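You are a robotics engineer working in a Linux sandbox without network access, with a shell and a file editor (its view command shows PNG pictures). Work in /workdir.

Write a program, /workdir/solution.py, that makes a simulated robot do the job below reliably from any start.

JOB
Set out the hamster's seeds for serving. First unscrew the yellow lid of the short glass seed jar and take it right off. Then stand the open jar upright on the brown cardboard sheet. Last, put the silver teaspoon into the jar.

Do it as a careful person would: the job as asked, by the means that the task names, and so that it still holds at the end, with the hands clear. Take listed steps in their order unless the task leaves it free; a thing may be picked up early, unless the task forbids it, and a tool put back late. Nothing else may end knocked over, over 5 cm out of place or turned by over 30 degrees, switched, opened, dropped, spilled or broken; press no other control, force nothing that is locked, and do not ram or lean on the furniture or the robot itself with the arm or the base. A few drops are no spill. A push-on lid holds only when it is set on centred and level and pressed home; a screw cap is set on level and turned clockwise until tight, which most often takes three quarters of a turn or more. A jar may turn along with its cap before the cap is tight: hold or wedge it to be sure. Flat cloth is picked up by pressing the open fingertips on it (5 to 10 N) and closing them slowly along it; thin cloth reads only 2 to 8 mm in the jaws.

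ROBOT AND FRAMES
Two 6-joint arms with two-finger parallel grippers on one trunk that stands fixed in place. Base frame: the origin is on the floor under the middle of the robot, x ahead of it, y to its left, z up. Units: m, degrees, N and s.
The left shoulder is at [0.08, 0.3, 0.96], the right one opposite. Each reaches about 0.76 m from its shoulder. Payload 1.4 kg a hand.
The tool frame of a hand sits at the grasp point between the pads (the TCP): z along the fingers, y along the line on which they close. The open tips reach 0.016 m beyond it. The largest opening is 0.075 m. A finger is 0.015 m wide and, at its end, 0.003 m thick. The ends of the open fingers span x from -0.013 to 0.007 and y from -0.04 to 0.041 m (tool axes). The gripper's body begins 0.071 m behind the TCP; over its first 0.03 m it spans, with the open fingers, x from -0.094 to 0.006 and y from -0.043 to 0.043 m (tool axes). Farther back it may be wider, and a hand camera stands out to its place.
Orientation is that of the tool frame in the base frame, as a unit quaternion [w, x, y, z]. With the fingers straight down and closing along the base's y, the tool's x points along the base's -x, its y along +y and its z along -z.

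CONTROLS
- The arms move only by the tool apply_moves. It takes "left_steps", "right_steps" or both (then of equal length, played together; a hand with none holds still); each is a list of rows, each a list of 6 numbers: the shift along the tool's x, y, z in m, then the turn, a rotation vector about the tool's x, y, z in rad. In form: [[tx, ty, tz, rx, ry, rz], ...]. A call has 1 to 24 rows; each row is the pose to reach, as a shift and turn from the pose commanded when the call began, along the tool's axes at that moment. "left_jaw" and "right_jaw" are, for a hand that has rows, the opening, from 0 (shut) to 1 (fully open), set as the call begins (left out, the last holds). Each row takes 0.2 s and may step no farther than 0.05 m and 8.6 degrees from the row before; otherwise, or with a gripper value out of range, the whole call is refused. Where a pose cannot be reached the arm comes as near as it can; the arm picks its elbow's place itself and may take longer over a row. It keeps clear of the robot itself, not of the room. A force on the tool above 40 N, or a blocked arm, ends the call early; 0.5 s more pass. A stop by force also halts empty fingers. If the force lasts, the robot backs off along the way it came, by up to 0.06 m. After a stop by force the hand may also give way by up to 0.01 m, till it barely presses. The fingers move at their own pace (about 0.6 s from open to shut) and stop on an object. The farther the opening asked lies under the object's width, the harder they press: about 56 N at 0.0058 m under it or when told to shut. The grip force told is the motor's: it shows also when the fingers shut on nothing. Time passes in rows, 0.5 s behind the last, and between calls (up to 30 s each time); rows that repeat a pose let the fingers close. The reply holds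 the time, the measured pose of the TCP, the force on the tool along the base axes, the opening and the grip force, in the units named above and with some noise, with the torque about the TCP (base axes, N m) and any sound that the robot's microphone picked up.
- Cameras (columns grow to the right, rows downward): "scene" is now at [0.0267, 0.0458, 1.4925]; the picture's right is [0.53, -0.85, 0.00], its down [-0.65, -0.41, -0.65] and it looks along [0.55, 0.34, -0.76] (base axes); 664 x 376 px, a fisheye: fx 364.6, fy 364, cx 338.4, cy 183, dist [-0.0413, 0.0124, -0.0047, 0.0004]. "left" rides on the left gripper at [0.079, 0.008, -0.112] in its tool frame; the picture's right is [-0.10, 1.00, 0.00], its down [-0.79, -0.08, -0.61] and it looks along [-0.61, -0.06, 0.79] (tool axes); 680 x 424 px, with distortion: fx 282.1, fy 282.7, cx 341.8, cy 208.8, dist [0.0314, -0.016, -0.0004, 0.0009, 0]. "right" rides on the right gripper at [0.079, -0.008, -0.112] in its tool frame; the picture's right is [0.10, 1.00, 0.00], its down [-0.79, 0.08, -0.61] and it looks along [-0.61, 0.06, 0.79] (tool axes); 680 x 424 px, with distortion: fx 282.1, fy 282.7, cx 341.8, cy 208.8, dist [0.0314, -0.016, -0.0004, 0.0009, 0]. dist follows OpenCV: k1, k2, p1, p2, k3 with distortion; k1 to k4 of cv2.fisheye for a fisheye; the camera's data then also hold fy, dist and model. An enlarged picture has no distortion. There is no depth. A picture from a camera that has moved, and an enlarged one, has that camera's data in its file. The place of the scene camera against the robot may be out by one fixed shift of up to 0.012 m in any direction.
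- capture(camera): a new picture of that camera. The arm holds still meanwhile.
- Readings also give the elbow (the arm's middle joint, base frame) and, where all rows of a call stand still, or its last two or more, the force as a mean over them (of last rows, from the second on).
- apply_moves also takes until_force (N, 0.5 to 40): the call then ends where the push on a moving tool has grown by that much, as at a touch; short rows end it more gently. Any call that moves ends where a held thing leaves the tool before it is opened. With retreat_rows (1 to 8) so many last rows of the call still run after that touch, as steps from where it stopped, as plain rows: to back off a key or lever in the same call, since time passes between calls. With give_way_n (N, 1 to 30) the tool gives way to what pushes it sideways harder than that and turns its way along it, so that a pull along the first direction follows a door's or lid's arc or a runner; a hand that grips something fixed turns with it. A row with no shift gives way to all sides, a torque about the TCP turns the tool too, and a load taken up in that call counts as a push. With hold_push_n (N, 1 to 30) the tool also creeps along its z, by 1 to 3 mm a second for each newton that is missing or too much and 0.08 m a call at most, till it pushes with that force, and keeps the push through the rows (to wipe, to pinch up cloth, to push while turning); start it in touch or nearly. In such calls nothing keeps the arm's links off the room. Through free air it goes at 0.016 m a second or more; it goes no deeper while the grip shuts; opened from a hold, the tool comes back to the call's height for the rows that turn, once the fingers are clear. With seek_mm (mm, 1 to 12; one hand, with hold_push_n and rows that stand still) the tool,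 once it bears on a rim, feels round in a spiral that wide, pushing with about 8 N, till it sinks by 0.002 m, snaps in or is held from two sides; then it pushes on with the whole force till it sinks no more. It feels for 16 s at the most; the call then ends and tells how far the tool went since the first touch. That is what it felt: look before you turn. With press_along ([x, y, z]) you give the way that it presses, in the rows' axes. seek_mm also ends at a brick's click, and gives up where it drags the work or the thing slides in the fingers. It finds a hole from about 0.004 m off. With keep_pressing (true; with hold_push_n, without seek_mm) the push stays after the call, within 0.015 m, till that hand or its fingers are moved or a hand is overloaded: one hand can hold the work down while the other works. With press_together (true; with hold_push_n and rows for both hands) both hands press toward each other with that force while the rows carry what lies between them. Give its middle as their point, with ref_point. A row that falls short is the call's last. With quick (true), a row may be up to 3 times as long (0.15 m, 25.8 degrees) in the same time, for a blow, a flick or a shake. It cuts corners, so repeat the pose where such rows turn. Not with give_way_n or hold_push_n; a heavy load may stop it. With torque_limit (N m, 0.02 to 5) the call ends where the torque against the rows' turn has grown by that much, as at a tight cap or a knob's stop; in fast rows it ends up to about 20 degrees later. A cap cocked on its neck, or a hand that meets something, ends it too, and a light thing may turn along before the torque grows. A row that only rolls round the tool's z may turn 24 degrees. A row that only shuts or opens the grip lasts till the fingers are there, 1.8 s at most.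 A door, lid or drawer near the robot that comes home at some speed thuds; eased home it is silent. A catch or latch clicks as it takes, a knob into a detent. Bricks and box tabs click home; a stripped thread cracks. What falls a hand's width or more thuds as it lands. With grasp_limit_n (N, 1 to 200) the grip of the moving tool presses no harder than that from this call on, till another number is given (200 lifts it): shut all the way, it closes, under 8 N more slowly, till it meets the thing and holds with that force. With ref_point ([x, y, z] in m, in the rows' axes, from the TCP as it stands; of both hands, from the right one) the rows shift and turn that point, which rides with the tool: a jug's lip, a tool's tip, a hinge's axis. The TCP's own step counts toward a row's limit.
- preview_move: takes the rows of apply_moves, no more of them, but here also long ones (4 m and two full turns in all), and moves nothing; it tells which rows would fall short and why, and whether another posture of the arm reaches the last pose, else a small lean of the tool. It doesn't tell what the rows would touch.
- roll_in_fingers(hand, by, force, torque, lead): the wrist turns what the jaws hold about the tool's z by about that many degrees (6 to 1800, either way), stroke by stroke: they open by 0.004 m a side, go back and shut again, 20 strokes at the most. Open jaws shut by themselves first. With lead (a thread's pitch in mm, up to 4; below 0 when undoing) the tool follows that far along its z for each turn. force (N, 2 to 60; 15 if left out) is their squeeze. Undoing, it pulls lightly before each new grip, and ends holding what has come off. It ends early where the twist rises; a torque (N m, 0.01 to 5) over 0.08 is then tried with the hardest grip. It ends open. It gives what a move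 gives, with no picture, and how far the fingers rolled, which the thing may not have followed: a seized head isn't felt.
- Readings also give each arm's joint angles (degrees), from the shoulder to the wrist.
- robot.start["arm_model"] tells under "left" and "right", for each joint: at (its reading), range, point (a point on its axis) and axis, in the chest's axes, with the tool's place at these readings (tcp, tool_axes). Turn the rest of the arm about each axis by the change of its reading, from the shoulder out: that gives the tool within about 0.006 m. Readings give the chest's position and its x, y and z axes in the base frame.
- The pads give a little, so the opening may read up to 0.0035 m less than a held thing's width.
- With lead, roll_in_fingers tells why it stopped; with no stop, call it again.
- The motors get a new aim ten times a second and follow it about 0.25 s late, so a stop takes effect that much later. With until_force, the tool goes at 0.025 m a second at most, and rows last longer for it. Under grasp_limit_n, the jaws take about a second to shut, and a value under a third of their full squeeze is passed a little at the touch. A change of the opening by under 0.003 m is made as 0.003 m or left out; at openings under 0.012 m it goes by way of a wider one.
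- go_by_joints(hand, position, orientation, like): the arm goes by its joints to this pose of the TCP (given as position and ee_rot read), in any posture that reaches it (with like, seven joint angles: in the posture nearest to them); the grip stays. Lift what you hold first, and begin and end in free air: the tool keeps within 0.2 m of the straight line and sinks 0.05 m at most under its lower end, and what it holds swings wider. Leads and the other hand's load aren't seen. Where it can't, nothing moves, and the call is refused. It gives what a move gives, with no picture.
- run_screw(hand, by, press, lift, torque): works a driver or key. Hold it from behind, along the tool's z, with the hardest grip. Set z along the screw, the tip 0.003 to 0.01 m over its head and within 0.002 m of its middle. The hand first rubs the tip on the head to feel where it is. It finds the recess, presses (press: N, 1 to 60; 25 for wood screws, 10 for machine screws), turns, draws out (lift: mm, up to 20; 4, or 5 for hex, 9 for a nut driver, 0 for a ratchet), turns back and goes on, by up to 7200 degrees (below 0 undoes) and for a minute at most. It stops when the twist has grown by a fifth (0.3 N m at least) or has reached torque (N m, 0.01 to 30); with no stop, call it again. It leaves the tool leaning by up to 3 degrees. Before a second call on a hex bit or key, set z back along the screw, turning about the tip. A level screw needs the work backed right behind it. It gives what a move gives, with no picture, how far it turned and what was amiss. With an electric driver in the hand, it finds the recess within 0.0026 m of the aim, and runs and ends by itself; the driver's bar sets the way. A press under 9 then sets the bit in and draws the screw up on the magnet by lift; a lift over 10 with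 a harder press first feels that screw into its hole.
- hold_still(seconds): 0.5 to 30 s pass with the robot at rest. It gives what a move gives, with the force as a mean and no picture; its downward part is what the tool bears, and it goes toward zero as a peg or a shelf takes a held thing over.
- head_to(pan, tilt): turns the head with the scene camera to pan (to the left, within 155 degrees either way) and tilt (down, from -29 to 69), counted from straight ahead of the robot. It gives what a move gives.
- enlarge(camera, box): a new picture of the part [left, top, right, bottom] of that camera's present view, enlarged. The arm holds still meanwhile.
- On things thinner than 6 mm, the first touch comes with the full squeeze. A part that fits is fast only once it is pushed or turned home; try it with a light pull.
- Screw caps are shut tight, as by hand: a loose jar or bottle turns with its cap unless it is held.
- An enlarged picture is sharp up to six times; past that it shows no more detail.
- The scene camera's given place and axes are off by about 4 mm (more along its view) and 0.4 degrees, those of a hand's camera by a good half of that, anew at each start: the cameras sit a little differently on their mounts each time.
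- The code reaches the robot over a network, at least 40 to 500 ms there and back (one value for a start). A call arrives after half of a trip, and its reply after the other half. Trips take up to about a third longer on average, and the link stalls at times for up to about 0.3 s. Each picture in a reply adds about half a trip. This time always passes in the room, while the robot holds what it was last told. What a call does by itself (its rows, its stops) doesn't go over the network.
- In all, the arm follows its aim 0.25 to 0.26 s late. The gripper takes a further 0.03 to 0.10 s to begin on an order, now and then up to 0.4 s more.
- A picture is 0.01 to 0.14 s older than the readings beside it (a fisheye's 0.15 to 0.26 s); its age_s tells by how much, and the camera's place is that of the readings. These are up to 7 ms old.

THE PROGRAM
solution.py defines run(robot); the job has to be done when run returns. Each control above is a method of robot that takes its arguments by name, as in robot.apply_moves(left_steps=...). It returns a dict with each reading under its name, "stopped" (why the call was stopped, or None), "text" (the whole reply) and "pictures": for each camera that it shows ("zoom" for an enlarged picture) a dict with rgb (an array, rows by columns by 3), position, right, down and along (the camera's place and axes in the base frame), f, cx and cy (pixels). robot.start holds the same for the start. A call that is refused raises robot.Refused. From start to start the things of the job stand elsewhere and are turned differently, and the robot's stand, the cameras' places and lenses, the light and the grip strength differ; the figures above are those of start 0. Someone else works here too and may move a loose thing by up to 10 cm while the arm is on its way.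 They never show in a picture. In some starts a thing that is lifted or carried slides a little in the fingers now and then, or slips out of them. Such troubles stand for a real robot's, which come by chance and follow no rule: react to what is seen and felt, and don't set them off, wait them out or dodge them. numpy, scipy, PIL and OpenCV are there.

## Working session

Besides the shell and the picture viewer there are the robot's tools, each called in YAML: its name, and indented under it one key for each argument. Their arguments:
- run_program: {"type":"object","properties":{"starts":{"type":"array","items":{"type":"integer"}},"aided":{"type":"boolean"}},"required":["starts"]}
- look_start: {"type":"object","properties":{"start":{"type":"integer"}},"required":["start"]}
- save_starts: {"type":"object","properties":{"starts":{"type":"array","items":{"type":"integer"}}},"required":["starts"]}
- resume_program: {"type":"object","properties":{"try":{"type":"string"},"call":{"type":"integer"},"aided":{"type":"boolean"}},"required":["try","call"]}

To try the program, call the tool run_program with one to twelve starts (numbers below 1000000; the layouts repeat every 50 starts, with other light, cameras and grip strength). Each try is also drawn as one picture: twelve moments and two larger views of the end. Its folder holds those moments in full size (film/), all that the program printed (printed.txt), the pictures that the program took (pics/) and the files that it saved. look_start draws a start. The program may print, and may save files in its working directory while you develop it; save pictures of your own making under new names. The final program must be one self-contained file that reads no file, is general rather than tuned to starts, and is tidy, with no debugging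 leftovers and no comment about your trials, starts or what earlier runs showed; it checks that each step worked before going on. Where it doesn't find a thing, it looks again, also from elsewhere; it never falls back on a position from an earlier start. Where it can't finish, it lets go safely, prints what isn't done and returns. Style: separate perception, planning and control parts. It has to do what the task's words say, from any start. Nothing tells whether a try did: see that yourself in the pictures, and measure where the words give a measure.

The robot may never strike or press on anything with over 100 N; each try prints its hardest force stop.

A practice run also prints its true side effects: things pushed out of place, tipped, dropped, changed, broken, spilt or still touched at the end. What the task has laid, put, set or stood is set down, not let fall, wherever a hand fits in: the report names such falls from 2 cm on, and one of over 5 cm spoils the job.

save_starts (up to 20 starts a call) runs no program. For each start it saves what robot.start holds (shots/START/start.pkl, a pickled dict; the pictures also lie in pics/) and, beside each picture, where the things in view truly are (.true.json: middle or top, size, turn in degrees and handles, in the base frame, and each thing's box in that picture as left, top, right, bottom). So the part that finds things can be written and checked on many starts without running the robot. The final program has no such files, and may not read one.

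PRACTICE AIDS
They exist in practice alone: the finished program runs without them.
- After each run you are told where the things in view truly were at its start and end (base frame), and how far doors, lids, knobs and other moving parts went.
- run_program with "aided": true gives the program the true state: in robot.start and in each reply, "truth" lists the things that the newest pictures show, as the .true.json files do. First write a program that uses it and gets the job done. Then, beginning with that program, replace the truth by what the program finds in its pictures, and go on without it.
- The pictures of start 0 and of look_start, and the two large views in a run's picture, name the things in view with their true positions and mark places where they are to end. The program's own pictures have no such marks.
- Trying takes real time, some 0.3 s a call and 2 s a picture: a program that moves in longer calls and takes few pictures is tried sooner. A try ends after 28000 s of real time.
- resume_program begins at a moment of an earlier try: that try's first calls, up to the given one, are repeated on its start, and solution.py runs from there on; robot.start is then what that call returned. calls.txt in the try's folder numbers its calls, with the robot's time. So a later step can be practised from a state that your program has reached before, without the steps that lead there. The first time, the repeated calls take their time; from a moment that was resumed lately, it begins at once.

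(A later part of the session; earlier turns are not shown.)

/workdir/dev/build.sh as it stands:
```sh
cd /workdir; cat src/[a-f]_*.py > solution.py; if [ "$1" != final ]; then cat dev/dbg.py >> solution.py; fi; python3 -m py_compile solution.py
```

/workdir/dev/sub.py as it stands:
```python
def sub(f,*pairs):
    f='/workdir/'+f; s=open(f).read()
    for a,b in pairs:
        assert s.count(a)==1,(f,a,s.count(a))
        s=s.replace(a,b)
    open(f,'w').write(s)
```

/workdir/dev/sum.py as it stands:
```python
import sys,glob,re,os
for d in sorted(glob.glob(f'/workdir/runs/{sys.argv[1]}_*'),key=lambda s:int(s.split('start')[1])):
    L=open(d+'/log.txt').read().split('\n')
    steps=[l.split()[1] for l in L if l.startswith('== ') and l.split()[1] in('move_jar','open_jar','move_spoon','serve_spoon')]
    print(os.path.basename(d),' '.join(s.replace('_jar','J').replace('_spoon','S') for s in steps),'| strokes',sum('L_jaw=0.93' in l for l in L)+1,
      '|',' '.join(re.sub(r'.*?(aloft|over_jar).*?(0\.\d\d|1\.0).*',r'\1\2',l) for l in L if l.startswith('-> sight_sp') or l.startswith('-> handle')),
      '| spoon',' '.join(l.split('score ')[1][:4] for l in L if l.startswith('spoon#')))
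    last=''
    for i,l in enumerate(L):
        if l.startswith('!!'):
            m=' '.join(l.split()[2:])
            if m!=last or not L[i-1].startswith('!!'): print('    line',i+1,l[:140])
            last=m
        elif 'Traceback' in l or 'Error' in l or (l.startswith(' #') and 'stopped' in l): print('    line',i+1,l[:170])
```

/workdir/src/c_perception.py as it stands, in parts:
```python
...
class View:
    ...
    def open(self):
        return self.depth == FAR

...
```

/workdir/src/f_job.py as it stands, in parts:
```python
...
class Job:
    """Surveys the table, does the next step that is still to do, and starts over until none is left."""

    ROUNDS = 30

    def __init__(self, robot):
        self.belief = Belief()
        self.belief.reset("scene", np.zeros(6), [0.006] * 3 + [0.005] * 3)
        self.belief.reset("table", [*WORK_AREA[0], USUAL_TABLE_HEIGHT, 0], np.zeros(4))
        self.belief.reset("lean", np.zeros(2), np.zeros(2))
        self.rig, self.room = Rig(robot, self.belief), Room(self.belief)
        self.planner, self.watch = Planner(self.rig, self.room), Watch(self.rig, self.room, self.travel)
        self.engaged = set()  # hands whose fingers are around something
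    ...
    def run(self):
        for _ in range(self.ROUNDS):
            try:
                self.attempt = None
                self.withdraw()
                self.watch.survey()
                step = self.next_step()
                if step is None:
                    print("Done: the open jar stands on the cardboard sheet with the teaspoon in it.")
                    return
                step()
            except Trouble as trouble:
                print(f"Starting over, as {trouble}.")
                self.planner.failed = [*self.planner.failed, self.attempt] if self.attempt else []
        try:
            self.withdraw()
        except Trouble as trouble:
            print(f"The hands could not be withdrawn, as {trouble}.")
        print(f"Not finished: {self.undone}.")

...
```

run_program:
  starts: [167,168,169,171,172,173,174,175,176,177,178,179]
  aided: true

```text
start 167: the program ran to its end; ended at 413 s after 236 calls; force stops 0; side effects: none; picture: runs/034_start167/film.png
truly, at the start (base frame, m): seed jar middle [0.521, -0.203, 0.799], turned -161.0 degrees; cardboard offcut middle [0.498, 0.196, 0.752], turned -39.0 degrees; teaspoon middle [0.377, 0.02, 0.757], turned 104.0 degrees; seed jar lid middle [0.521, -0.203, 0.844], turned -161.0 degrees; belt switch middle [0.662, 0.318, 0.798], turned to -11.0 degrees (shut -11.0, open 11.0); speed dial middle [0.662, 0.263, 0.802], turned to 0.0 degrees (shut -120.0, open 120.0); direction lever middle [0.654, 0.211, 0.814], turned to -24.0 degrees (shut -24.0, open 24.0); lantern switch middle [0.662, 0.17, 0.798], turned to -11.0 degrees (shut -11.0, open 11.0); lap reset button middle [0.714, 0.184, 0.814], slid to -0.0 (shut 0.0, open 0.002); water dish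 middle [0.65, 0.08, 0.765], turned -90.0 degrees; sponge middle [0.65, -0.03, 0.766]; cardboard mini crate middle [0.704, 0.58, 0.763], turned -54.0 degrees; dusting brush middle [0.83, 0.252, 0.831], turned -91.0 degrees
truly, at the end (base frame, m): seed jar middle [0.498, 0.198, 0.803], turned -121.0 degrees; cardboard offcut middle [0.498, 0.196, 0.752], turned -39.0 degrees; teaspoon middle [0.499, 0.186, 0.829], turned 99.0 degrees; seed jar lid middle [0.363, 0.278, 0.757], turned -168.0 degrees; belt switch middle [0.662, 0.318, 0.798], turned to -11.0 degrees (shut -11.0, open 11.0)
truly, parts that move: belt switch turns from -11 (shut) to 11 (open) degrees: -11 at the start, -11 to -11 on the way, -11 at the end; speed dial turns from -120 (shut) to 120 (open) degrees: 0 at the start, 0 to 0 on the way, 0 at the end; direction lever turns from -24 (shut) to 24 (open) degrees: -24 at the start, -24 to -24 on the way, -24 at the end; lantern switch turns from -11 (shut) to 11 (open) degrees: -11 at the start, -11 to -11 on the way, -11 at the end; lap reset button slides from 0 (shut) to 2 (open) mm: -0 at the start, -0 to -0 on the way, -0 at the end; spray bottle trigger turns from 0 (shut) to 20 (open) degrees: -0 at the start, -0 to -0 on the way, -0 at the end
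Done: the open jar stands on the cardboard sheet with the teaspoon in it.

start 168: the program ran to its end; ended at 442 s after 255 calls; force stops 0; side effects: none; picture: runs/034_start168/film.png
truly, at the start (base frame, m): seed jar middle [0.586, -0.041, 0.799], turned -92.0 degrees; cardboard offcut middle [0.472, 0.167, 0.752], turned -172.0 degrees; teaspoon middle [0.474, -0.147, 0.757], turned 67.0 degrees; direction lever middle [0.704, 0.261, 0.814], turned to -24.0 degrees (shut -24.0, open 24.0); seed jar lid middle [0.586, -0.041, 0.844], turned -92.0 degrees; speed dial middle [0.712, 0.313, 0.802], turned to 0.0 degrees (shut -120.0, open 120.0); lantern switch middle [0.712, 0.22, 0.798], turned to -11.0 degrees (shut -11.0, open 11.0); water dish middle [0.7, 0.13, 0.765], turned -90.0 degrees; lap reset button middle [0.764, 0.234, 0.814], slid to -0.0 (shut 0.0, open 0.002); sponge middle [0.7, 0.02, 0.766]
truly, at the end (base frame, m): seed jar middle [0.473, 0.169, 0.803], turned -57.0 degrees; cardboard offcut middle [0.472, 0.167, 0.752], turned -172.0 degrees; teaspoon middle [0.473, 0.155, 0.832], turned 109.0 degrees; seed jar lid middle [0.422, -0.029, 0.757], turned -177.0 degrees
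truly, parts that move: direction lever turns from -24 (shut) to 24 (open) degrees: -24 at the start, -24 to -24 on the way, -24 at the end; speed dial turns from -120 (shut) to 120 (open) degrees: 0 at the start, 0 to 0 on the way, 0 at the end; lantern switch turns from -11 (shut) to 11 (open) degrees: -11 at the start, -11 to -11 on the way, -11 at the end; lap reset button slides from 0 (shut) to 2 (open) mm: -0 at the start, -0 to -0 on the way, -0 at the end; belt switch turns from -11 (shut) to 11 (open) degrees: -11 at the start, -11 to -11 on the way, -11 at the end; spray bottle trigger turns from 0 (shut) to 20 (open) degrees: -0 at the start, -0 to -0 on the way, -0 at the end
Starting over, as the jar has slid in the fingers.
Done: the open jar stands on the cardboard sheet with the teaspoon in it.

start 169: the program ran to its end; ended at 874 s after 408 calls; force stops 0; side effects: teaspoon on the floor; picture: runs/034_start169/film.png
truly, at the start (base frame, m): seed jar middle [0.541, -0.115, 0.799], turned 128.0 degrees; cardboard offcut middle [0.569, 0.222, 0.752], turned -56.0 degrees; teaspoon middle [0.437, 0.055, 0.757], turned -95.0 degrees; seed jar lid middle [0.541, -0.115, 0.844], turned 128.0 degrees; direction lever middle [0.704, 0.261, 0.814], turned to -24.0 degrees (shut -24.0, open 24.0); speed dial middle [0.712, 0.313, 0.802], turned to 0.0 degrees (shut -120.0, open 120.0); lantern switch middle [0.712, 0.22, 0.798], turned to -11.0 degrees (shut -11.0, open 11.0); water dish middle [0.7, 0.13, 0.765], turned -90.0 degrees; lap reset button middle [0.764, 0.234, 0.814], slid to -0.0 (shut 0.0, open 0.002); sponge middle [0.7, 0.02, 0.766]
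truly, at the end (base frame, m): seed jar middle [0.574, 0.223, 0.803], turned 162.0 degrees; cardboard offcut middle [0.57, 0.222, 0.752], turned -56.0 degrees
truly, parts that move: direction lever turns from -24 (shut) to 24 (open) degrees: -24 at the start, -24 to -24 on the way, -24 at the end; speed dial turns from -120 (shut) to 120 (open) degrees: 0 at the start, 0 to 0 on the way, 0 at the end; lantern switch turns from -11 (shut) to 11 (open) degrees: -11 at the start, -11 to -11 on the way, -11 at the end; lap reset button slides from 0 (shut) to 2 (open) mm: -0 at the start, -0 to -0 on the way, -0 at the end; spray bottle trigger turns from 0 (shut) to 20 (open) degrees: -0 at the start, -0 to -0 on the way, -0 at the end; belt switch turns from -11 (shut) to 11 (open) degrees: -11 at the start, -11 to -11 on the way, -11 at the end
Starting over, as the spoon slipped out of the left hand.
Starting over, as the spoon is not to be seen.
Starting over, as the spoon is not to be seen.
Starting over, as the spoon is not to be seen.
Starting over, as the spoon is not to be seen.
Starting over, as the spoon is not to be seen.
Starting over, as the spoon is not to be seen.
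Starting over, as the spoon is not to be seen.
Starting over, as the spoon is not to be seen.
Starting over, as the spoon is not to be seen.
Starting over, as the spoon is not to be seen.
Starting over, as the spoon is not to be seen.
Starting over, as the spoon is not to be seen.
Not finished: the spoon is not in the jar.

start 171: the program ran to its end; ended at 309 s after 196 calls; force stops 0; side effects: none; picture: runs/034_start171/film.png
truly, at the start (base frame, m): seed jar middle [0.601, -0.131, 0.799], turned -111.0 degrees; cardboard offcut middle [0.553, 0.196, 0.752], turned 98.0 degrees; teaspoon middle [0.545, 0.064, 0.757], turned -15.0 degrees; seed jar lid middle [0.601, -0.131, 0.844], turned -111.0 degrees; speed dial middle [0.712, 0.313, 0.802], turned to 0.0 degrees (shut -120.0, open 120.0); lantern switch middle [0.712, 0.22, 0.798], turned to -11.0 degrees (shut -11.0, open 11.0); water dish middle [0.7, 0.13, 0.765], turned -90.0 degrees; lap reset button middle [0.764, 0.234, 0.814], slid to -0.0 (shut 0.0, open 0.002); sponge middle [0.7, 0.02, 0.766]
truly, at the end (base frame, m): seed jar middle [0.557, 0.197, 0.803], turned -79.0 degrees; cardboard offcut middle [0.553, 0.196, 0.752], turned 98.0 degrees; teaspoon middle [0.561, 0.184, 0.83], turned 117.0 degrees
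truly, parts that move: speed dial turns from -120 (shut) to 120 (open) degrees: 0 at the start, 0 to 0 on the way, 0 at the end; lantern switch turns from -11 (shut) to 11 (open) degrees: -11 at the start, -11 to -11 on the way, -11 at the end; lap reset button slides from 0 (shut) to 2 (open) mm: -0 at the start, -0 to -0 on the way, -0 at the end; spray bottle trigger turns from 0 (shut) to 20 (open) degrees: -0 at the start, -0 to -0 on the way, -0 at the end; direction lever turns from -24 (shut) to 24 (open) degrees: -24 at the start, -24 to -24 on the way, -24 at the end; belt switch turns from -11 (shut) to 11 (open) degrees: -11 at the start, -11 to -11 on the way, -11 at the end
Done: the open jar stands on the cardboard sheet with the teaspoon in it.

start 172: the program ran to its end; ended at 377 s after 234 calls; force stops 0; side effects: none; picture: runs/034_start172/film.png
truly, at the start (base frame, m): seed jar middle [0.416, -0.164, 0.799], turned -22.0 degrees; cardboard offcut middle [0.48, 0.15, 0.752], turned 49.0 degrees; teaspoon middle [0.441, 0.02, 0.757], turned 24.0 degrees; seed jar lid middle [0.416, -0.164, 0.844], turned -22.0 degrees; speed dial middle [0.662, 0.263, 0.802], turned to 0.0 degrees (shut -120.0, open 120.0); direction lever middle [0.654, 0.211, 0.814], turned to -24.0 degrees (shut -24.0, open 24.0); lantern switch middle [0.662, 0.17, 0.798], turned to -11.0 degrees (shut -11.0, open 11.0); lap reset button middle [0.714, 0.184, 0.814], slid to -0.0 (shut 0.0, open 0.002); water dish middle [0.65, 0.08, 0.765], turned -90.0 degrees; sponge middle [0.65, -0.03, 0.766]; dusting brush middle [0.83, 0.252, 0.831], turned -91.0 degrees; brush pot middle [0.83, 0.27, 0.793], turned -90.0 degrees
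truly, at the end (base frame, m): seed jar middle [0.48, 0.151, 0.803], turned 4.0 degrees; cardboard offcut middle [0.48, 0.15, 0.752], turned 49.0 degrees; teaspoon middle [0.475, 0.139, 0.83], turned 78.0 degrees; seed jar lid middle [0.378, -0.131, 0.757], turned -113.0 degrees; belt switch middle [0.662, 0.318, 0.798], turned to -11.0 degrees (shut -11.0, open 11.0); speed dial middle [0.662, 0.263, 0.802], turned to 0.0 degrees (shut -120.0, open 120.0)
truly, parts that move: speed dial turns from -120 (shut) to 120 (open) degrees: 0 at the start, 0 to 0 on the way, 0 at the end; direction lever turns from -24 (shut) to 24 (open) degrees: -24 at the start, -24 to -24 on the way, -24 at the end; lantern switch turns from -11 (shut) to 11 (open) degrees: -11 at the start, -11 to -11 on the way, -11 at the end; lap reset button slides from 0 (shut) to 2 (open) mm: -0 at the start, -0 to -0 on the way, -0 at the end; belt switch turns from -11 (shut) to 11 (open) degrees: -11 at the start, -11 to -11 on the way, -11 at the end; spray bottle trigger turns from 0 (shut) to 20 (open) degrees: -0 at the start, -0 to -0 on the way, -0 at the end
Done: the open jar stands on the cardboard sheet with the teaspoon in it.

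start 173: the program ran to its end; ended at 358 s after 205 calls; force stops 0; side effects: none; picture: runs/034_start173/film.png
truly, at the start (base frame, m): seed jar middle [0.467, -0.137, 0.799], turned 81.0 degrees; cardboard offcut middle [0.524, 0.154, 0.752], turned 166.0 degrees; teaspoon middle [0.428, -0.019, 0.757], turned -178.0 degrees; seed jar lid middle [0.467, -0.137, 0.844], turned 81.0 degrees; speed dial middle [0.712, 0.313, 0.802], turned to 0.0 degrees (shut -120.0, open 120.0); belt switch middle [0.712, 0.368, 0.798], turned to -11.0 degrees (shut -11.0, open 11.0); lantern switch middle [0.712, 0.22, 0.798], turned to -11.0 degrees (shut -11.0, open 11.0); water dish middle [0.7, 0.13, 0.765], turned -90.0 degrees; lap reset button middle [0.764, 0.234, 0.814], slid to -0.0 (shut 0.0, open 0.002); sponge middle [0.7, 0.02, 0.766]
truly, at the end (base frame, m): seed jar middle [0.529, 0.154, 0.803], turned 112.0 degrees; cardboard offcut middle [0.525, 0.154, 0.752], turned 166.0 degrees; teaspoon middle [0.518, 0.153, 0.838], turned 15.0 degrees
truly, parts that move: speed dial turns from -120 (shut) to 120 (open) degrees: 0 at the start, 0 to 0 on the way, 0 at the end; belt switch turns from -11 (shut) to 11 (open) degrees: -11 at the start, -11 to -11 on the way, -11 at the end; lantern switch turns from -11 (shut) to 11 (open) degrees: -11 at the start, -11 to -11 on the way, -11 at the end; lap reset button slides from 0 (shut) to 2 (open) mm: -0 at the start, -0 to -0 on the way, -0 at the end; spray bottle trigger turns from 0 (shut) to 20 (open) degrees: -0 at the start, -0 to -0 on the way, -0 at the end; direction lever turns from -24 (shut) to 24 (open) degrees: -24 at the start, -24 to -24 on the way, -24 at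 the end
Starting over, as the spoon is not where it was.
Done: the open jar stands on the cardboard sheet with the teaspoon in it.

start 174: the program ran to its end; ended at 267 s after 162 calls; force stops 0; side effects: none; picture: runs/034_start174/film.png
truly, at the start (base frame, m): seed jar middle [0.485, -0.148, 0.799], turned 94.0 degrees; cardboard offcut middle [0.52, 0.17, 0.752], turned 110.0 degrees; teaspoon middle [0.601, 0.01, 0.757], turned 5.0 degrees; seed jar lid middle [0.485, -0.148, 0.844], turned 94.0 degrees; direction lever middle [0.754, 0.261, 0.814], turned to -24.0 degrees (shut -24.0, open 24.0); speed dial middle [0.762, 0.313, 0.802], turned to 0.0 degrees (shut -120.0, open 120.0); belt switch middle [0.762, 0.368, 0.798], turned to -11.0 degrees (shut -11.0, open 11.0); lantern switch middle [0.762, 0.22, 0.798], turned to -11.0 degrees (shut -11.0, open 11.0); water dish middle [0.75, 0.13, 0.765], turned -90.0 degrees; lap reset button middle [0.814, 0.234, 0.814], slid to -0.0 (shut 0.0, open 0.002)
truly, at the end (base frame, m): seed jar middle [0.525, 0.17, 0.803], turned 125.0 degrees; cardboard offcut middle [0.52, 0.17, 0.752], turned 110.0 degrees; teaspoon middle [0.524, 0.163, 0.827], turned 90.0 degrees
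truly, parts that move: direction lever turns from -24 (shut) to 24 (open) degrees: -24 at the start, -24 to -24 on the way, -24 at the end; speed dial turns from -120 (shut) to 120 (open) degrees: 0 at the start, 0 to 0 on the way, 0 at the end; belt switch turns from -11 (shut) to 11 (open) degrees: -11 at the start, -11 to -11 on the way, -11 at the end; lantern switch turns from -11 (shut) to 11 (open) degrees: -11 at the start, -11 to -11 on the way, -11 at the end; lap reset button slides from 0 (shut) to 2 (open) mm: -0 at the start, -0 to -0 on the way, -0 at the end; spray bottle trigger turns from 0 (shut) to 20 (open) degrees: -0 at the start, -0 to -0 on the way, -0 at the end
Done: the open jar stands on the cardboard sheet with the teaspoon in it.

start 175: the program ran to its end; ended at 584 s after 319 calls; force stops 0; side effects: none; picture: runs/034_start175/film.png
truly, at the start (base frame, m): seed jar middle [0.42, -0.079, 0.799], turned -150.0 degrees; cardboard offcut middle [0.563, 0.264, 0.752], turned -107.0 degrees; teaspoon middle [0.561, 0.029, 0.757], turned 83.0 degrees; seed jar lid middle [0.42, -0.079, 0.844], turned -150.0 degrees; lantern switch middle [0.712, 0.27, 0.798], turned to -11.0 degrees (shut -11.0, open 11.0); speed dial middle [0.712, 0.363, 0.802], turned to 0.0 degrees (shut -120.0, open 120.0); belt switch middle [0.712, 0.418, 0.798], turned to -11.0 degrees (shut -11.0, open 11.0); water dish middle [0.7, 0.18, 0.765], turned -90.0 degrees; lap reset button middle [0.764, 0.284, 0.814], slid to -0.0 (shut 0.0, open 0.002); sponge middle [0.7, 0.07, 0.766]
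truly, at the end (base frame, m): seed jar middle [0.568, 0.267, 0.803], turned -109.0 degrees; cardboard offcut middle [0.563, 0.264, 0.752], turned -108.0 degrees; teaspoon middle [0.569, 0.254, 0.833], turned 132.0 degrees
truly, parts that move: lantern switch turns from -11 (shut) to 11 (open) degrees: -11 at the start, -11 to -11 on the way, -11 at the end; speed dial turns from -120 (shut) to 120 (open) degrees: 0 at the start, 0 to 0 on the way, 0 at the end; belt switch turns from -11 (shut) to 11 (open) degrees: -11 at the start, -11 to -11 on the way, -11 at the end; lap reset button slides from 0 (shut) to 2 (open) mm: -0 at the start, -0 to -0 on the way, -0 at the end; direction lever turns from -24 (shut) to 24 (open) degrees: -24 at the start, -24 to -24 on the way, -24 at the end
Starting over, as the spoon slipped out of the left hand.
Starting over, as the spoon slipped out of the left hand.
Done: the open jar stands on the cardboard sheet with the teaspoon in it.

start 176: the program ran to its end; ended at 405 s after 253 calls; force stops 0; side effects: none; picture: runs/034_start176/film.png
truly, at the start (base frame, m): seed jar middle [0.644, -0.083, 0.799], turned 47.0 degrees; cardboard offcut middle [0.542, 0.144, 0.752], turned 7.0 degrees; teaspoon middle [0.482, 0.007, 0.757], turned -100.0 degrees; seed jar lid middle [0.644, -0.083, 0.844], turned 47.0 degrees; direction lever middle [0.754, 0.261, 0.814], turned to -24.0 degrees (shut -24.0, open 24.0); speed dial middle [0.762, 0.313, 0.802], turned to 0.0 degrees (shut -120.0, open 120.0); belt switch middle [0.762, 0.368, 0.798], turned to -11.0 degrees (shut -11.0, open 11.0); lantern switch middle [0.762, 0.22, 0.798], turned to -11.0 degrees (shut -11.0, open 11.0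); water dish middle [0.75, 0.13, 0.765], turned -90.0 degrees; lap reset button middle [0.814, 0.234, 0.814], slid to -0.0 (shut 0.0, open 0.002)
truly, at the end (base frame, m): seed jar middle [0.548, 0.142, 0.803], turned 87.0 degrees; cardboard offcut middle [0.542, 0.144, 0.752], turned 7.0 degrees; teaspoon middle [0.54, 0.132, 0.833], turned 82.0 degrees
truly, parts that move: direction lever turns from -24 (shut) to 24 (open) degrees: -24 at the start, -24 to -24 on the way, -24 at the end; speed dial turns from -120 (shut) to 120 (open) degrees: 0 at the start, 0 to 0 on the way, 0 at the end; belt switch turns from -11 (shut) to 11 (open) degrees: -11 at the start, -11 to -11 on the way, -11 at the end; lantern switch turns from -11 (shut) to 11 (open) degrees: -11 at the start, -11 to -11 on the way, -11 at the end; lap reset button slides from 0 (shut) to 2 (open) mm: -0 at the start, -0 to -0 on the way, -0 at the end; spray bottle trigger turns from 0 (shut) to 20 (open) degrees: -0 at the start, -0 to -0 on the way, -0 at the end
Starting over, as the jar slipped out of the left hand.
Done: the open jar stands on the cardboard sheet with the teaspoon in it.

start 177: the program ran to its end; ended at 333 s after 215 calls; force stops 0; side effects: none; picture: runs/034_start177/film.png
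truly, at the start (base frame, m): seed jar middle [0.529, -0.156, 0.799], turned -55.0 degrees; cardboard offcut middle [0.5, 0.105, 0.752], turned 18.0 degrees; teaspoon middle [0.396, -0.164, 0.757], turned 68.0 degrees; seed jar lid middle [0.529, -0.156, 0.844], turned -55.0 degrees; belt switch middle [0.662, 0.318, 0.798], turned to -11.0 degrees (shut -11.0, open 11.0); speed dial middle [0.662, 0.263, 0.802], turned to 0.0 degrees (shut -120.0, open 120.0); direction lever middle [0.654, 0.211, 0.814], turned to -24.0 degrees (shut -24.0, open 24.0); lantern switch middle [0.662, 0.17, 0.798], turned to -11.0 degrees (shut -11.0, open 11.0); lap reset button middle [0.714, 0.184, 0.814], slid to -0.0 (shut 0.0, open 0.002); water dish middle [0.65, 0.08, 0.765], turned -90.0 degrees; sponge middle [0.65, -0.03, 0.766]; dusting brush middle [0.83, 0.252, 0.831], turned -91.0 degrees
truly, at the end (base frame, m): seed jar middle [0.502, 0.112, 0.803], turned -31.0 degrees; cardboard offcut middle [0.5, 0.105, 0.752], turned 18.0 degrees; teaspoon middle [0.502, 0.116, 0.827], turned -45.0 degrees; belt switch middle [0.662, 0.318, 0.798], turned to -11.0 degrees (shut -11.0, open 11.0); seed jar lid middle [0.559, -0.123, 0.757], turned -136.0 degrees
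truly, parts that move: belt switch turns from -11 (shut) to 11 (open) degrees: -11 at the start, -11 to -11 on the way, -11 at the end; speed dial turns from -120 (shut) to 120 (open) degrees: 0 at the start, 0 to 0 on the way, 0 at the end; direction lever turns from -24 (shut) to 24 (open) degrees: -24 at the start, -24 to -24 on the way, -24 at the end; lantern switch turns from -11 (shut) to 11 (open) degrees: -11 at the start, -11 to -11 on the way, -11 at the end; lap reset button slides from 0 (shut) to 2 (open) mm: -0 at the start, -0 to -0 on the way, -0 at the end; spray bottle trigger turns from 0 (shut) to 20 (open) degrees: -0 at the start, -0 to -0 on the way, -0 at the end
Done: the open jar stands on the cardboard sheet with the teaspoon in it.

start 178: the program ran to its end; ended at 494 s after 235 calls; force stops 0; side effects: none; picture: runs/034_start178/film.png
truly, at the start (base frame, m): seed jar middle [0.429, -0.106, 0.799], turned 104.0 degrees; cardboard offcut middle [0.462, 0.215, 0.752], turned 4.0 degrees; teaspoon middle [0.409, 0.061, 0.757], turned -124.0 degrees; seed jar lid middle [0.429, -0.106, 0.844], turned 104.0 degrees; lantern switch middle [0.712, 0.27, 0.798], turned to -11.0 degrees (shut -11.0, open 11.0); speed dial middle [0.712, 0.363, 0.802], turned to 0.0 degrees (shut -120.0, open 120.0); water dish middle [0.7, 0.18, 0.765], turned -90.0 degrees; sponge middle [0.7, 0.07, 0.766]
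truly, at the end (base frame, m): seed jar middle [0.466, 0.212, 0.803], turned 151.0 degrees; cardboard offcut middle [0.463, 0.215, 0.752], turned 4.0 degrees; teaspoon middle [0.472, 0.201, 0.838], turned 147.0 degrees; seed jar lid middle [0.54, -0.097, 0.757], turned 15.0 degrees
truly, parts that move: lantern switch turns from -11 (shut) to 11 (open) degrees: -11 at the start, -11 to -11 on the way, -11 at the end; speed dial turns from -120 (shut) to 120 (open) degrees: 0 at the start, 0 to 0 on the way, 0 at the end; spray bottle trigger turns from 0 (shut) to 20 (open) degrees: -0 at the start, -0 to -0 on the way, -0 at the end; direction lever turns from -24 (shut) to 24 (open) degrees: -24 at the start, -24 to -24 on the way, -24 at the end; lap reset button slides from 0 (shut) to 2 (open) mm: -0 at the start, -0 to -0 on the way, -0 at the end; belt switch turns from -11 (shut) to 11 (open) degrees: -11 at the start, -11 to -11 on the way, -11 at the end
Starting over, as the jar has slid in the fingers.
Starting over, as the left hand missed the spoon.
Done: the open jar stands on the cardboard sheet with the teaspoon in it.

start 179: the program ran to its end; ended at 305 s after 167 calls; force stops 0; side effects: none; picture: runs/034_start179/film.png
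truly, at the start (base frame, m): seed jar middle [0.435, -0.143, 0.799], turned 69.0 degrees; cardboard offcut middle [0.389, 0.207, 0.752], turned -171.0 degrees; teaspoon middle [0.372, 0.082, 0.757], turned 135.0 degrees; seed jar lid middle [0.435, -0.143, 0.844], turned 69.0 degrees; direction lever middle [0.654, 0.261, 0.814], turned to -24.0 degrees (shut -24.0, open 24.0); speed dial middle [0.662, 0.313, 0.802], turned to 0.0 degrees (shut -120.0, open 120.0); lantern switch middle [0.662, 0.22, 0.798], turned to -11.0 degrees (shut -11.0, open 11.0); water dish middle [0.65, 0.13, 0.765], turned -90.0 degrees; lap reset button middle [0.714, 0.234, 0.814], slid to -0.0 (shut 0.0, open 0.002); sponge middle [0.65, 0.02, 0.766]; dusting brush middle [0.83, 0.302, 0.831], turned -91.0 degrees; brush pot middle [0.83, 0.32, 0.793], turned -90.0 degrees; red mini plate middle [0.747, 0.571, 0.808], turned -82.0 degrees
truly, at the end (base frame, m): seed jar middle [0.391, 0.206, 0.803], turned 103.0 degrees; cardboard offcut middle [0.39, 0.207, 0.752], turned -171.0 degrees; teaspoon middle [0.383, 0.217, 0.832], turned -60.0 degrees; belt switch middle [0.662, 0.368, 0.798], turned to -11.0 degrees (shut -11.0, open 11.0); speed dial middle [0.662, 0.313, 0.802], turned to 0.0 degrees (shut -120.0, open 120.0); direction lever middle [0.654, 0.261, 0.814], turned to -24.0 degrees (shut -24.0, open 24.0); seed jar lid middle [0.539, -0.102, 0.757], turned 31.0 degrees
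truly, parts that move: direction lever turns from -24 (shut) to 24 (open) degrees: -24 at the start, -24 to -24 on the way, -24 at the end; speed dial turns from -120 (shut) to 120 (open) degrees: 0 at the start, 0 to 0 on the way, 0 at the end; lantern switch turns from -11 (shut) to 11 (open) degrees: -11 at the start, -11 to -11 on the way, -11 at the end; lap reset button slides from 0 (shut) to 2 (open) mm: -0 at the start, -0 to -0 on the way, -0 at the end; belt switch turns from -11 (shut) to 11 (open) degrees: -11 at the start, -11 to -11 on the way, -11 at the end; spray bottle trigger turns from 0 (shut) to 20 (open) degrees: -0 at the start, -0 to -0 on the way, -0 at the end
Done: the open jar stands on the cardboard sheet with the teaspoon in it.
```

```bash
cd /workdir; grep -B32 -A3 -m1 '^!! .*spoon slipped' runs/034_start169/log.txt | sed 's/ T[-0-9.]* / /' | cut -c1-190; echo; grep -B14 -A1 '^!! aim.*spoon slipped\|^!! take.*spoon slipped\|^!! lay.*spoon slipped' runs/034_start175/log.txt | sed 's/ T[-0-9.]* / /' | cut -c1-170 | grep -v '^spoon#\|^settled' | tail -24
```

```text
== withdraw
 #167 300s L=18 p[273 422 953] d[11 -3 -4] h-0 F[0 -1 -1] w74.9 jar[574 223 803]y162t0  
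== survey
note jar [580 216] y0 score 0.99 err[6 -7] y162
note sheet [570 216] y120 score 0.56 err[0 -6] y-56
look#169 scene s1.1 sheet0.92 jar1.00 table1.00 table1.00 jar[576 215] err[2 -8]  
look#170 scene s0.7 sheet0.88 jar1.00 jar[575 215] err[1 -8]  
note lid [606 -64] y0 score 0.92 err[3 -7] y71
note spoon [436 48] y265 score 0.95 err[-1 -7] y-95
spoon#171 scene score 0.97 spoon[436 49] err[-1 -6] y265 moved[-0 1] 
== insert_spoon ('left', np.float64(-0.033), 0, 50, False)
== take_spoon ('left', np.float64(-0.033), 0, 50, False)
 #173 308s L=2 L_jaw=1.0 gl=200.0 p[273 422 953] d[11 -3 -4] h-0 F[1 -1 -2] w74.9 spoon[437 55 757]y-95t0  
 #174 313s L=21 p[443 96 864] d[3 -11 -1] h-95 F[-3 3 0] w74.9 spoon[437 55 757]y-95t0  
spoon#175 left score 0.95 spoon[437 47] err[-0 -8] y264 moved[1 -2] hand[-2 2 -1]
 #176 315s L=2 L_jaw=0.53 gl=200.0 p[442 97 863] d[1 -9 -2] h-95 F[0 1 1] w40.0 spoon[437 55 757]y-95t0  
 #177 317s L=8 p[442 91 786] d[1 -7 2] h-96 F[1 -1 1] w40.0 spoon[437 55 757]y-95t0  
spoon#178 left score 0.72 spoon[438 47] err[1 -8] y264 moved[1 0] hand[-2 0 -0]
 #179 319s L=2 p[445 88 787] d[-1 -6 2] h-96 F[-5 0 1] w40.0 spoon[437 55 757]y-95t0  
 #180 321s L=2 p[442 90 785] d[-1 -6 2] h-96 F[3 -1 -1] w40.0 spoon[437 55 757]y-95t0  
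settled 1 near0.003 [0 -0 -1] a0.3
 #181 322s L=5 p[441 90 774] d[-1 -6 2] h-96 F[1 0 1] w40.0 spoon[437 55 757]y-95t0  
 #182 324s L=4 p[443 89 767] d[-1 -6 2] h-96 F[-3 1 2] w40.0 spoon[437 55 757]y-95t0  
 #183 326s L=3 p[444 90 765] d[-1 -6 2] h-96 F[1 0 4] w40.0 spoon[437 55 757]y-95t0  
 #184 327s L=3 p[443 90 765] d[-1 -6 2] h-96 F[-1 1 5] w40.0 spoon[437 55 757]y-95t0  
 #185 328s L=3 p[443 89 765] d[-1 -6 2] h-96 F[-3 2 6] w40.0 spoon[437 55 757]y-95t0  
-> lower True
 #186 332s L=2 L_jaw=0.0 gl=20.0 p[441 88 765] d[-1 -6 2] h-96 F[0 0 6] w7.0 spoon[434 55 757]y-93t2  
 #187 335s L=6 p[440 90 791] d[-0 -6 2] h-96 F[1 1 -1] w7.0 spoon[432 58 770]y-95t15  
== aim_spoon
 #188 341s L=24 p[500 141 965] d[3 -7 2] h32 F[6 -1 0] w7.0 jar[574 223 803]y162t0 spoon[506 116 934]y-53t85  
 #189 343s L=20 p[510 151 987] d[4 -6 2] h50 F[1 0 0] w0.0 jar[574 223 803]y162t0 spoon[151 264 97]y-11t94 stopped in row 3 (left hand): the held thing left the tool; the commanded pose is n
!! aim_spoon the spoon slipped out of the left hand
!! insert_spoon the spoon slipped out of the left hand
== withdraw
== release

 #214 381s L=5 p[433 -24 782] d[2 -4 -1] h-118 F[-5 6 2] w39.9 spoon[443 3 757]y63t0  
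 #215 383s L=5 p[433 -21 769] d[2 -4 -1] h-118 F[-4 5 1] w39.9 spoon[443 3 757]y63t0  
 #216 384s L=3 p[434 -23 768] d[2 -4 -1] h-118 F[0 0 5] w40.3 spoon[443 3 757]y63t0  
 #217 386s L=3 p[435 -23 768] d[2 -4 -1] h-118 F[0 -1 5] w40.3 spoon[443 3 757]y63t0  
-> lower True
 #218 389s L=2 L_jaw=0.0 gl=20.0 p[434 -23 768] d[2 -4 -1] h-118 F[-2 2 5] w6.9 spoon[440 4 757]y63t6  
 #219 392s L=6 p[437 -25 790] d[2 -4 -3] h-118 F[0 0 0] w0.0 spoon[442 -1 757]y67t5 stopped in row 6 (left hand): the held thing left the tool; the commanded pose is now 
!! take_spoon the spoon slipped out of the left hand
!! insert_spoon the spoon slipped out of the left hand
--
 #232 417s L=2 L_jaw=0.53 gl=200.0 p[459 20 869] d[3 -5 -2] h-113 F[-4 4 -1] w39.9 spoon[442 -1 757]y67t5  
 #233 419s L=6 p[439 -28 790] d[2 -5 -2] h-113 F[-3 4 1] w39.9 spoon[442 -1 757]y67t5  
 #235 421s L=2 p[439 -32 791] d[2 -4 -3] h-113 F[-4 4 0] w39.9 spoon[442 -1 757]y67t5  
 #236 423s L=5 p[439 -31 778] d[2 -4 -2] h-113 F[-1 1 1] w39.9 spoon[442 -1 757]y67t5  
 #237 424s L=4 p[437 -32 768] d[2 -4 -3] h-113 F[1 -1 1] w39.9 spoon[442 -1 757]y67t5  
 #238 426s L=3 p[438 -30 768] d[2 -4 -3] h-113 F[4 -5 3] w39.9 spoon[442 -1 757]y67t5  
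 #239 427s L=3 p[437 -32 768] d[2 -4 -3] h-113 F[6 -6 4] w39.9 spoon[442 -1 757]y67t5  
-> lower True
 #240 430s L=2 L_jaw=0.0 gl=20.0 p[432 -28 767] d[2 -4 -3] h-113 F[-5 6 3] w6.6 spoon[436 2 757]y70t14  
 #241 432s L=6 p[433 -28 792] d[2 -4 -4] h-113 F[4 -3 -2] w6.6 spoon[435 2 782]y70t14  
== aim_spoon
 #242 435s L=24 p[491 -12 806] d[3 -4 -2] h-94 F[0 1 0] w0.0 jar[568 267 803]y-109t0 spoon[464 3 757]y86t0 stopped in row 6 (left hand): the held thing left the tool; the
!! aim_spoon the spoon slipped out of the left hand
!! insert_spoon the spoon slipped out of the left hand
```

```bash
cd /workdir; ls runs/034_start169 | grep -v '^v' ; sed -n '184,192p' runs/034_start169/calls.txt | cut -c1-260; ls runs/034_start169/film | head -20; cat dev/pinchexp.py | head -40
```

```text
calls.txt
film
film.png
log.txt
pics
printed.txt
settle.txt
solution.py
184 327.1 s apply_moves
185 328.5 s apply_moves
186 332.1 s apply_moves
187 334.7 s apply_moves
188 340.7 s apply_moves
189 342.6 s apply_moves
190 344.2 s apply_moves
191 346.7 s apply_moves
192 350.6 s apply_moves
00_0s.png
01_45s.png
02_81s.png
03_137s.png
04_214s.png
05_289s.png
06_418s.png
07_526s.png
08_612s.png
09_699s.png
10_785s.png
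11_874s.png

def run(robot):
    for t in robot.start.get('truth',[]): _T[t['name']]=t
    job=Job(robot); rig=job.rig; rng=np.random.default_rng(int(abs(_T['teaspoon']['centre'][0])*1e4))
    F=[200.0]; g0=Rig.grasp
    Rig.grasp=lambda self,hand,name,widths,force=200.0: g0(self,hand,name,widths,F[0])
    out=open('exp.txt','w')
    T=lambda:_T['teaspoon']
    job.watch.survey()
    for k in range(28):
        along,F[0]=[(-0.045,200.0),(-0.033,200.0),(-0.033,20.0),(-0.028,20.0)][k%4]
        try:
            job.withdraw()
            if not job.watch.find_spoon(job.watch.overview()): continue
            spoon=job.belief.pose('spoon')
            ps=[Pinch(h,along,0,p,b) for h in HANDS for p in (50,60,70,90) for b in (False,True)]
            rng.shuffle(idx:=np.arange(len(ps)))
            pinch=next((ps[i] for i in idx if job.planner.lookout(ps[i],spoon)),None)
            if not pinch:
                job.move_spoon(lambda place: True); continue
            t0=T()['tilt']; ws=[]; res='ok'; hand=pinch.hand
            try:
                job.take_spoon(pinch); ws.append(rig.opening(hand))
                p=rig.pose(hand); hi=shifted(p,0.07*UP)
                rig.slide(hand,hi); ws.append(rig.opening(hand))
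                try: rig.slide(hand,Pose(hi.p,hi.R@about('x',25)),Pose(hi.p,hi.R@about('z',20)),hi)
                except Trouble as e:
                    if 'reach' not in str(e): raise
                ws.append(rig.opening(hand)); t1=T()['tilt']
                place=next(job.planner.spoon_places(pinch,job.room.spot((0.47+rng.uniform(-.03,.03),rng.uniform(-.03,.06)))))
                pose=holding(place,pinch.held()); pose=Pose(pose.p+0.014*UP,place.R@about('x',rng.choice([-25,25]))@place.R.T@pose.R)
                try: job.travel(hand,pose)
                except Trouble as e:
                    if 'slipped' in str(e): raise
                    job.travel(hand,shifted(holding(place,pinch.held()),0.014*UP))
                ws.append(rig.opening(hand))
                job.release(hand,0.04,0.05)
            except Trouble as e: res=str(e)[:40]; t1=-1
            print(along,F[0],pinch.pitch,pinch.backward,'t',t0,t1,'w',*[round(w*1000,1) for w in ws],'|',res,file=out,flush=True)
        except Trouble as e: print('trouble',e,file=out,flush=True)
```

```bash
cd /workdir; for f in runs/*/exp.txt; do echo $f; cat $f | grep -v trouble | awk '{k=$1" "$2; n[k]++; if($0!~/\| ok/) {b[k]++}} END{for(k in n) print "  ",k,n[k],b[k]+0}'; grep -v '| ok' $f | head -8; done; grep -n "SPOON_PROFILE\|SPOON_TIP\|^BOWL" src/a_geometry.py; sed -n '/^SPOON_PROFILE/,+4p' src/a_geometry.py
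```

```text
runs/028_start102/exp.txt
   -0.028 20.0 7 0
   -0.033 200.0 7 0
   -0.033 20.0 7 0
   -0.045 200.0 7 2
-0.045 200.0 70 True t 0 -1 w | the spoon is not where it was
-0.045 200.0 70 True t 18 -1 w 1.5 | the left hand cannot reach its goal
runs/028_start103/exp.txt
   -0.028 20.0 7 0
   -0.033 200.0 7 1
   -0.033 20.0 7 0
   -0.045 200.0 7 2
-0.045 200.0 50 True t 0 -1 w 6.0 6.0 6.0 | the spoon slipped out of the left hand
-0.033 200.0 90 True t 13 -1 w | the spoon is not where it was
-0.045 200.0 70 True t 176 -1 w 7.9 | the left hand cannot reach its goal
runs/028_start50/exp.txt
   -0.028 20.0 7 0
   -0.033 200.0 7 0
   -0.033 20.0 7 0
   -0.045 200.0 7 1
-0.045 200.0 70 True t 18 -1 w 1.8 | the right hand cannot reach its goal
runs/028_start76/exp.txt
   -0.028 20.0 7 0
   -0.033 200.0 7 1
   -0.033 20.0 7 0
   -0.045 200.0 7 4
-0.033 200.0 60 False t 18 -1 w 7.0 | the left hand cannot reach its goal
-0.045 200.0 60 False t 13 -1 w 7.0 7.0 | the spoon slipped out of the right hand
-0.045 200.0 60 False t 18 -1 w | the spoon slipped out of the right hand
-0.045 200.0 50 False t 18 -1 w 1.6 | the left hand cannot reach its goal
-0.045 200.0 60 False t 18 -1 w | the spoon slipped out of the right hand
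19:SPOON_PROFILE = np.array([  # place along the spoon, half width, height
23:BOWL, SPOON_TIP = np.array([0.046, 0.0, 0.007]), np.array([0.069, 0.0, 0.0085])
SPOON_PROFILE = np.array([  # place along the spoon, half width, height
    (-0.069, 0.003, 0.003), (-0.05, 0.0045, 0.002), (-0.035, 0.004, 0.0045), (-0.02, 0.003, 0.0075),
    (0.0, 0.0022, 0.0115), (0.022, 0.002, 0.0125), (0.028, 0.008, 0.011), (0.036, 0.013, 0.01),
    (0.046, 0.0145, 0.0095), (0.058, 0.0118, 0.009), (0.069, 0.004, 0.0085)])
BOWL, SPOON_TIP = np.array([0.046, 0.0, 0.007]), np.array([0.069, 0.0, 0.0085])
```

```bash
cd /workdir; grep -B16 -A8 -m1 '^!! .*missed the spoon' runs/034_start178/log.txt | sed 's/ T[-0-9.]* / /' | cut -c1-170; python3 dev/sum.py 034 | cut -c1-200 | head -30
```

```text
spoon#179 left score 0.98 spoon[451 4] err[-5 5] y62 moved[0 1] hand[-0 -1 0]
 #180 377s L=2 L_jaw=0.53 gl=200.0 p[465 26 871] d[-0 6 -0] h-118 F[-6 5 -2] w40.0 spoon[456 -1 757]y62t0  
 #181 379s L=6 p[438 -25 790] d[-0 6 -1] h-118 F[6 -5 0] w40.0 spoon[508 57 757]y62t18  
 #182 380s L=2 p[433 -21 785] d[0 6 -0] h-118 F[-1 3 -1] w40.0 spoon[508 57 757]y62t18  
 #183 382s L=3 p[439 -27 796] d[-0 6 -1] h-119 F[0 0 -1] w40.0 spoon[508 57 757]y62t18  
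 #184 384s L=2 p[436 -22 793] d[-0 6 -0] h-118 F[4 -4 0] w40.0 spoon[508 57 757]y62t18  
settled 3 near0.003 [-0 1 0] a0.2
spoon#185 left score 0.43 spoon[451 4] err[-57 -53] y62 moved[0 0] hand[0 0 0]
 #186 386s L=2 p[436 -23 795] d[-0 6 -0] h-119 F[-4 5 0] w40.0 spoon[508 57 757]y62t18  
 #187 388s L=5 p[437 -24 786] d[-0 6 -1] h-119 F[0 1 2] w40.0 spoon[508 57 757]y62t18  
 #188 390s L=5 p[436 -24 773] d[-0 6 -0] h-119 F[-3 3 1] w40.0 spoon[508 57 757]y62t18  
 #189 392s L=3 p[436 -22 767] d[-0 6 -0] h-118 F[-2 2 0] w40.0 spoon[508 57 757]y62t18  
 #190 393s L=3 p[435 -23 766] d[-0 6 -0] h-119 F[-5 6 4] w39.8 spoon[508 57 757]y62t18  
 #191 395s L=3 p[436 -22 766] d[-0 6 -0] h-119 F[2 -2 6] w39.8 spoon[508 57 757]y62t18  
-> lower True
 #192 399s L=2 L_jaw=0.0 gl=20.0 p[437 -23 765] d[-0 6 -0] h-118 F[3 -2 5] w0.0 spoon[508 57 757]y62t18  
!! take_spoon the left hand missed the spoon
!! insert_spoon the left hand missed the spoon
== withdraw
== release
 #193 401s L=2 L_jaw=1.0 gl=200.0 p[436 -23 767] d[-0 6 -0] h-118 F[-2 2 1] w75.0 spoon[508 57 757]y62t18  
 #194 404s L=8 p[436 -23 827] d[0 6 -0] h-118 F[-1 0 -2] w75.0 spoon[508 57 757]y62t18  
 #195 410s L=24 p[270 419 946] d[-5 3 2] h-0 F[7 2 2] w75.0 spoon[508 57 757]y62t18  
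 #196 411s L=1 p[269 420 947] d[-5 3 2] h-0 F[3 0 2] w75.0 spoon[508 57 757]y62t18  
== survey
034_start167 openJ moveJ openJ moveJ openJ moveJ | strokes 7 | aloft0.67 aloft0.70 over_jar1.0 | spoon 0.99 0.98 0.98 0.98 0.98 0.89 0.79
034_start168 openJ moveJ openJ moveJ openJ moveJ moveS | strokes 6 | aloft0.68 aloft0.65 over_jar1.0 | spoon 0.92 0.92 0.92 0.91 0.92 0.97 0.76 0.99 0.99 0.55
    line 56 !! move_jar the jar has slid in the fingers
034_start169 openJ moveJ openJ moveJ | strokes 5 | over_jar0.01 over_jar0.01 over_jar0.00 over_jar0.02 over_jar0.02 over_jar0.01 over_jar0.02 over_jar0.01 over_jar0.01 over_jar0.01 over_jar0.01 over_j
    line 277  #189 343s L=20 p[510 151 987] d[4 -6 2] h50 F[1 0 0] T0.01 w0.0 jar[574 223 803]y162t0 spoon[151 264 97]y-11t94 stopped in row 3 (left hand): the held thing left the too
    line 278 !! aim_spoon the spoon slipped out of the left hand
034_start171 openJ moveJ openJ moveJ | strokes 5 | aloft0.71 aloft0.72 over_jar1.0 | spoon 0.99 0.99 0.99 0.99 0.99 0.66
034_start172 openJ moveJ openJ moveJ openJ moveJ | strokes 7 | aloft0.61 aloft0.55 over_jar1.0 | spoon 0.95 0.95 0.95 0.95 0.96 0.92 0.62
034_start173 openJ moveJ moveS | strokes 5 | aloft0.61 over_jar1.0 | spoon 0.94 0.94 0.94 0.78 0.87 0.98 0.90 0.14 0.97 0.87 0.81
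    line 223 !! take_spoon the spoon is not where it was
034_start174 openJ moveJ | strokes 5 | aloft0.59 over_jar1.0 | spoon 0.99 0.99 0.99 0.88 0.64
034_start175 openJ moveJ openJ moveJ moveS moveS moveS | strokes 4 | aloft0.77 aloft0.62 over_jar1.0 | spoon 0.95 0.95 0.96 0.96 0.95 0.72 0.97 0.96 0.84 0.98 0.97 0.79 0.98 0.99 0.78 0.97 0.90 0.81 0
    line 305  #219 392s L=6 p[437 -25 790] d[2 -4 -3] h-118 F[0 0 0] T0.01 w0.0 spoon[442 -1 757]y67t5 stopped in row 6 (left hand): the held thing left the tool; the commanded pose i
    line 306 !! take_spoon the spoon slipped out of the left hand
    line 339  #242 435s L=24 p[491 -12 806] d[3 -4 -2] h-94 F[0 1 0] T0.02 w0.0 jar[568 267 803]y-109t0 spoon[464 3 757]y86t0 stopped in row 6 (left hand): the held thing left the too
    line 340 !! aim_spoon the spoon slipped out of the left hand
034_start176 openJ moveJ openJ moveJ moveJ moveS | strokes 7 | aloft0.64 over_jar1.0 | spoon 0.90 0.89 0.90 0.87 0.89 0.87 0.72 0.97 0.96 0.66
    line 219  #149 240s L=10 p[510 -53 856] d[-1 -11 8] h-37 F[1 -2 0] T0.02 w48.2 jar[501 -52 801]y68t7 stopped in row 4 (left hand): the held thing left the tool; the commanded pose
    line 221 !! move_jar the jar slipped out of the left hand
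034_start177 openJ moveJ openJ moveJ moveS | strokes 5 | aloft0.61 aloft0.60 over_jar1.0 | spoon 0.96 0.95 0.92 0.96 0.99 0.77 1.00 0.94 0.48
034_start178 openJ moveJ moveJ moveS | strokes 4 | aloft0.78 aloft0.81 over_jar1.0 | spoon 0.95 0.95 0.95 0.95 0.89 0.79 0.97 0.98 0.43 0.98 0.97 0.76
    line 134 !! move_jar the jar has slid in the fingers
    line 261 !! take_spoon the left hand missed the spoon
034_start179 openJ moveJ | strokes 5 | aloft0.72 aloft0.67 over_jar1.0 | spoon 0.90 0.90 0.89 0.87 0.83
```

```bash
cd /workdir; python3 - <<'EOF'
exec(open('dev/sub.py').read())
sub('src/f_job.py',
("""    ROUNDS = 30
""","""    ROUNDS, IDLE_ROUNDS = 30, 5  # in all, and in a row without so much as a grip being tried
"""),
("""        for _ in range(self.ROUNDS):
            try:
                self.attempt = None
""","""        idle = 0
        for _ in range(self.ROUNDS):
            try:
                self.attempt = None
"""),
("""                self.planner.failed = [*self.planner.failed, self.attempt] if self.attempt else []
""","""                self.planner.failed = [*self.planner.failed, self.attempt] if self.attempt else []
            idle = 0 if self.attempt else idle + 1
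            if idle == self.IDLE_ROUNDS:
                break
"""))
EOF
sh dev/build.sh
```

```text
(no output)
```

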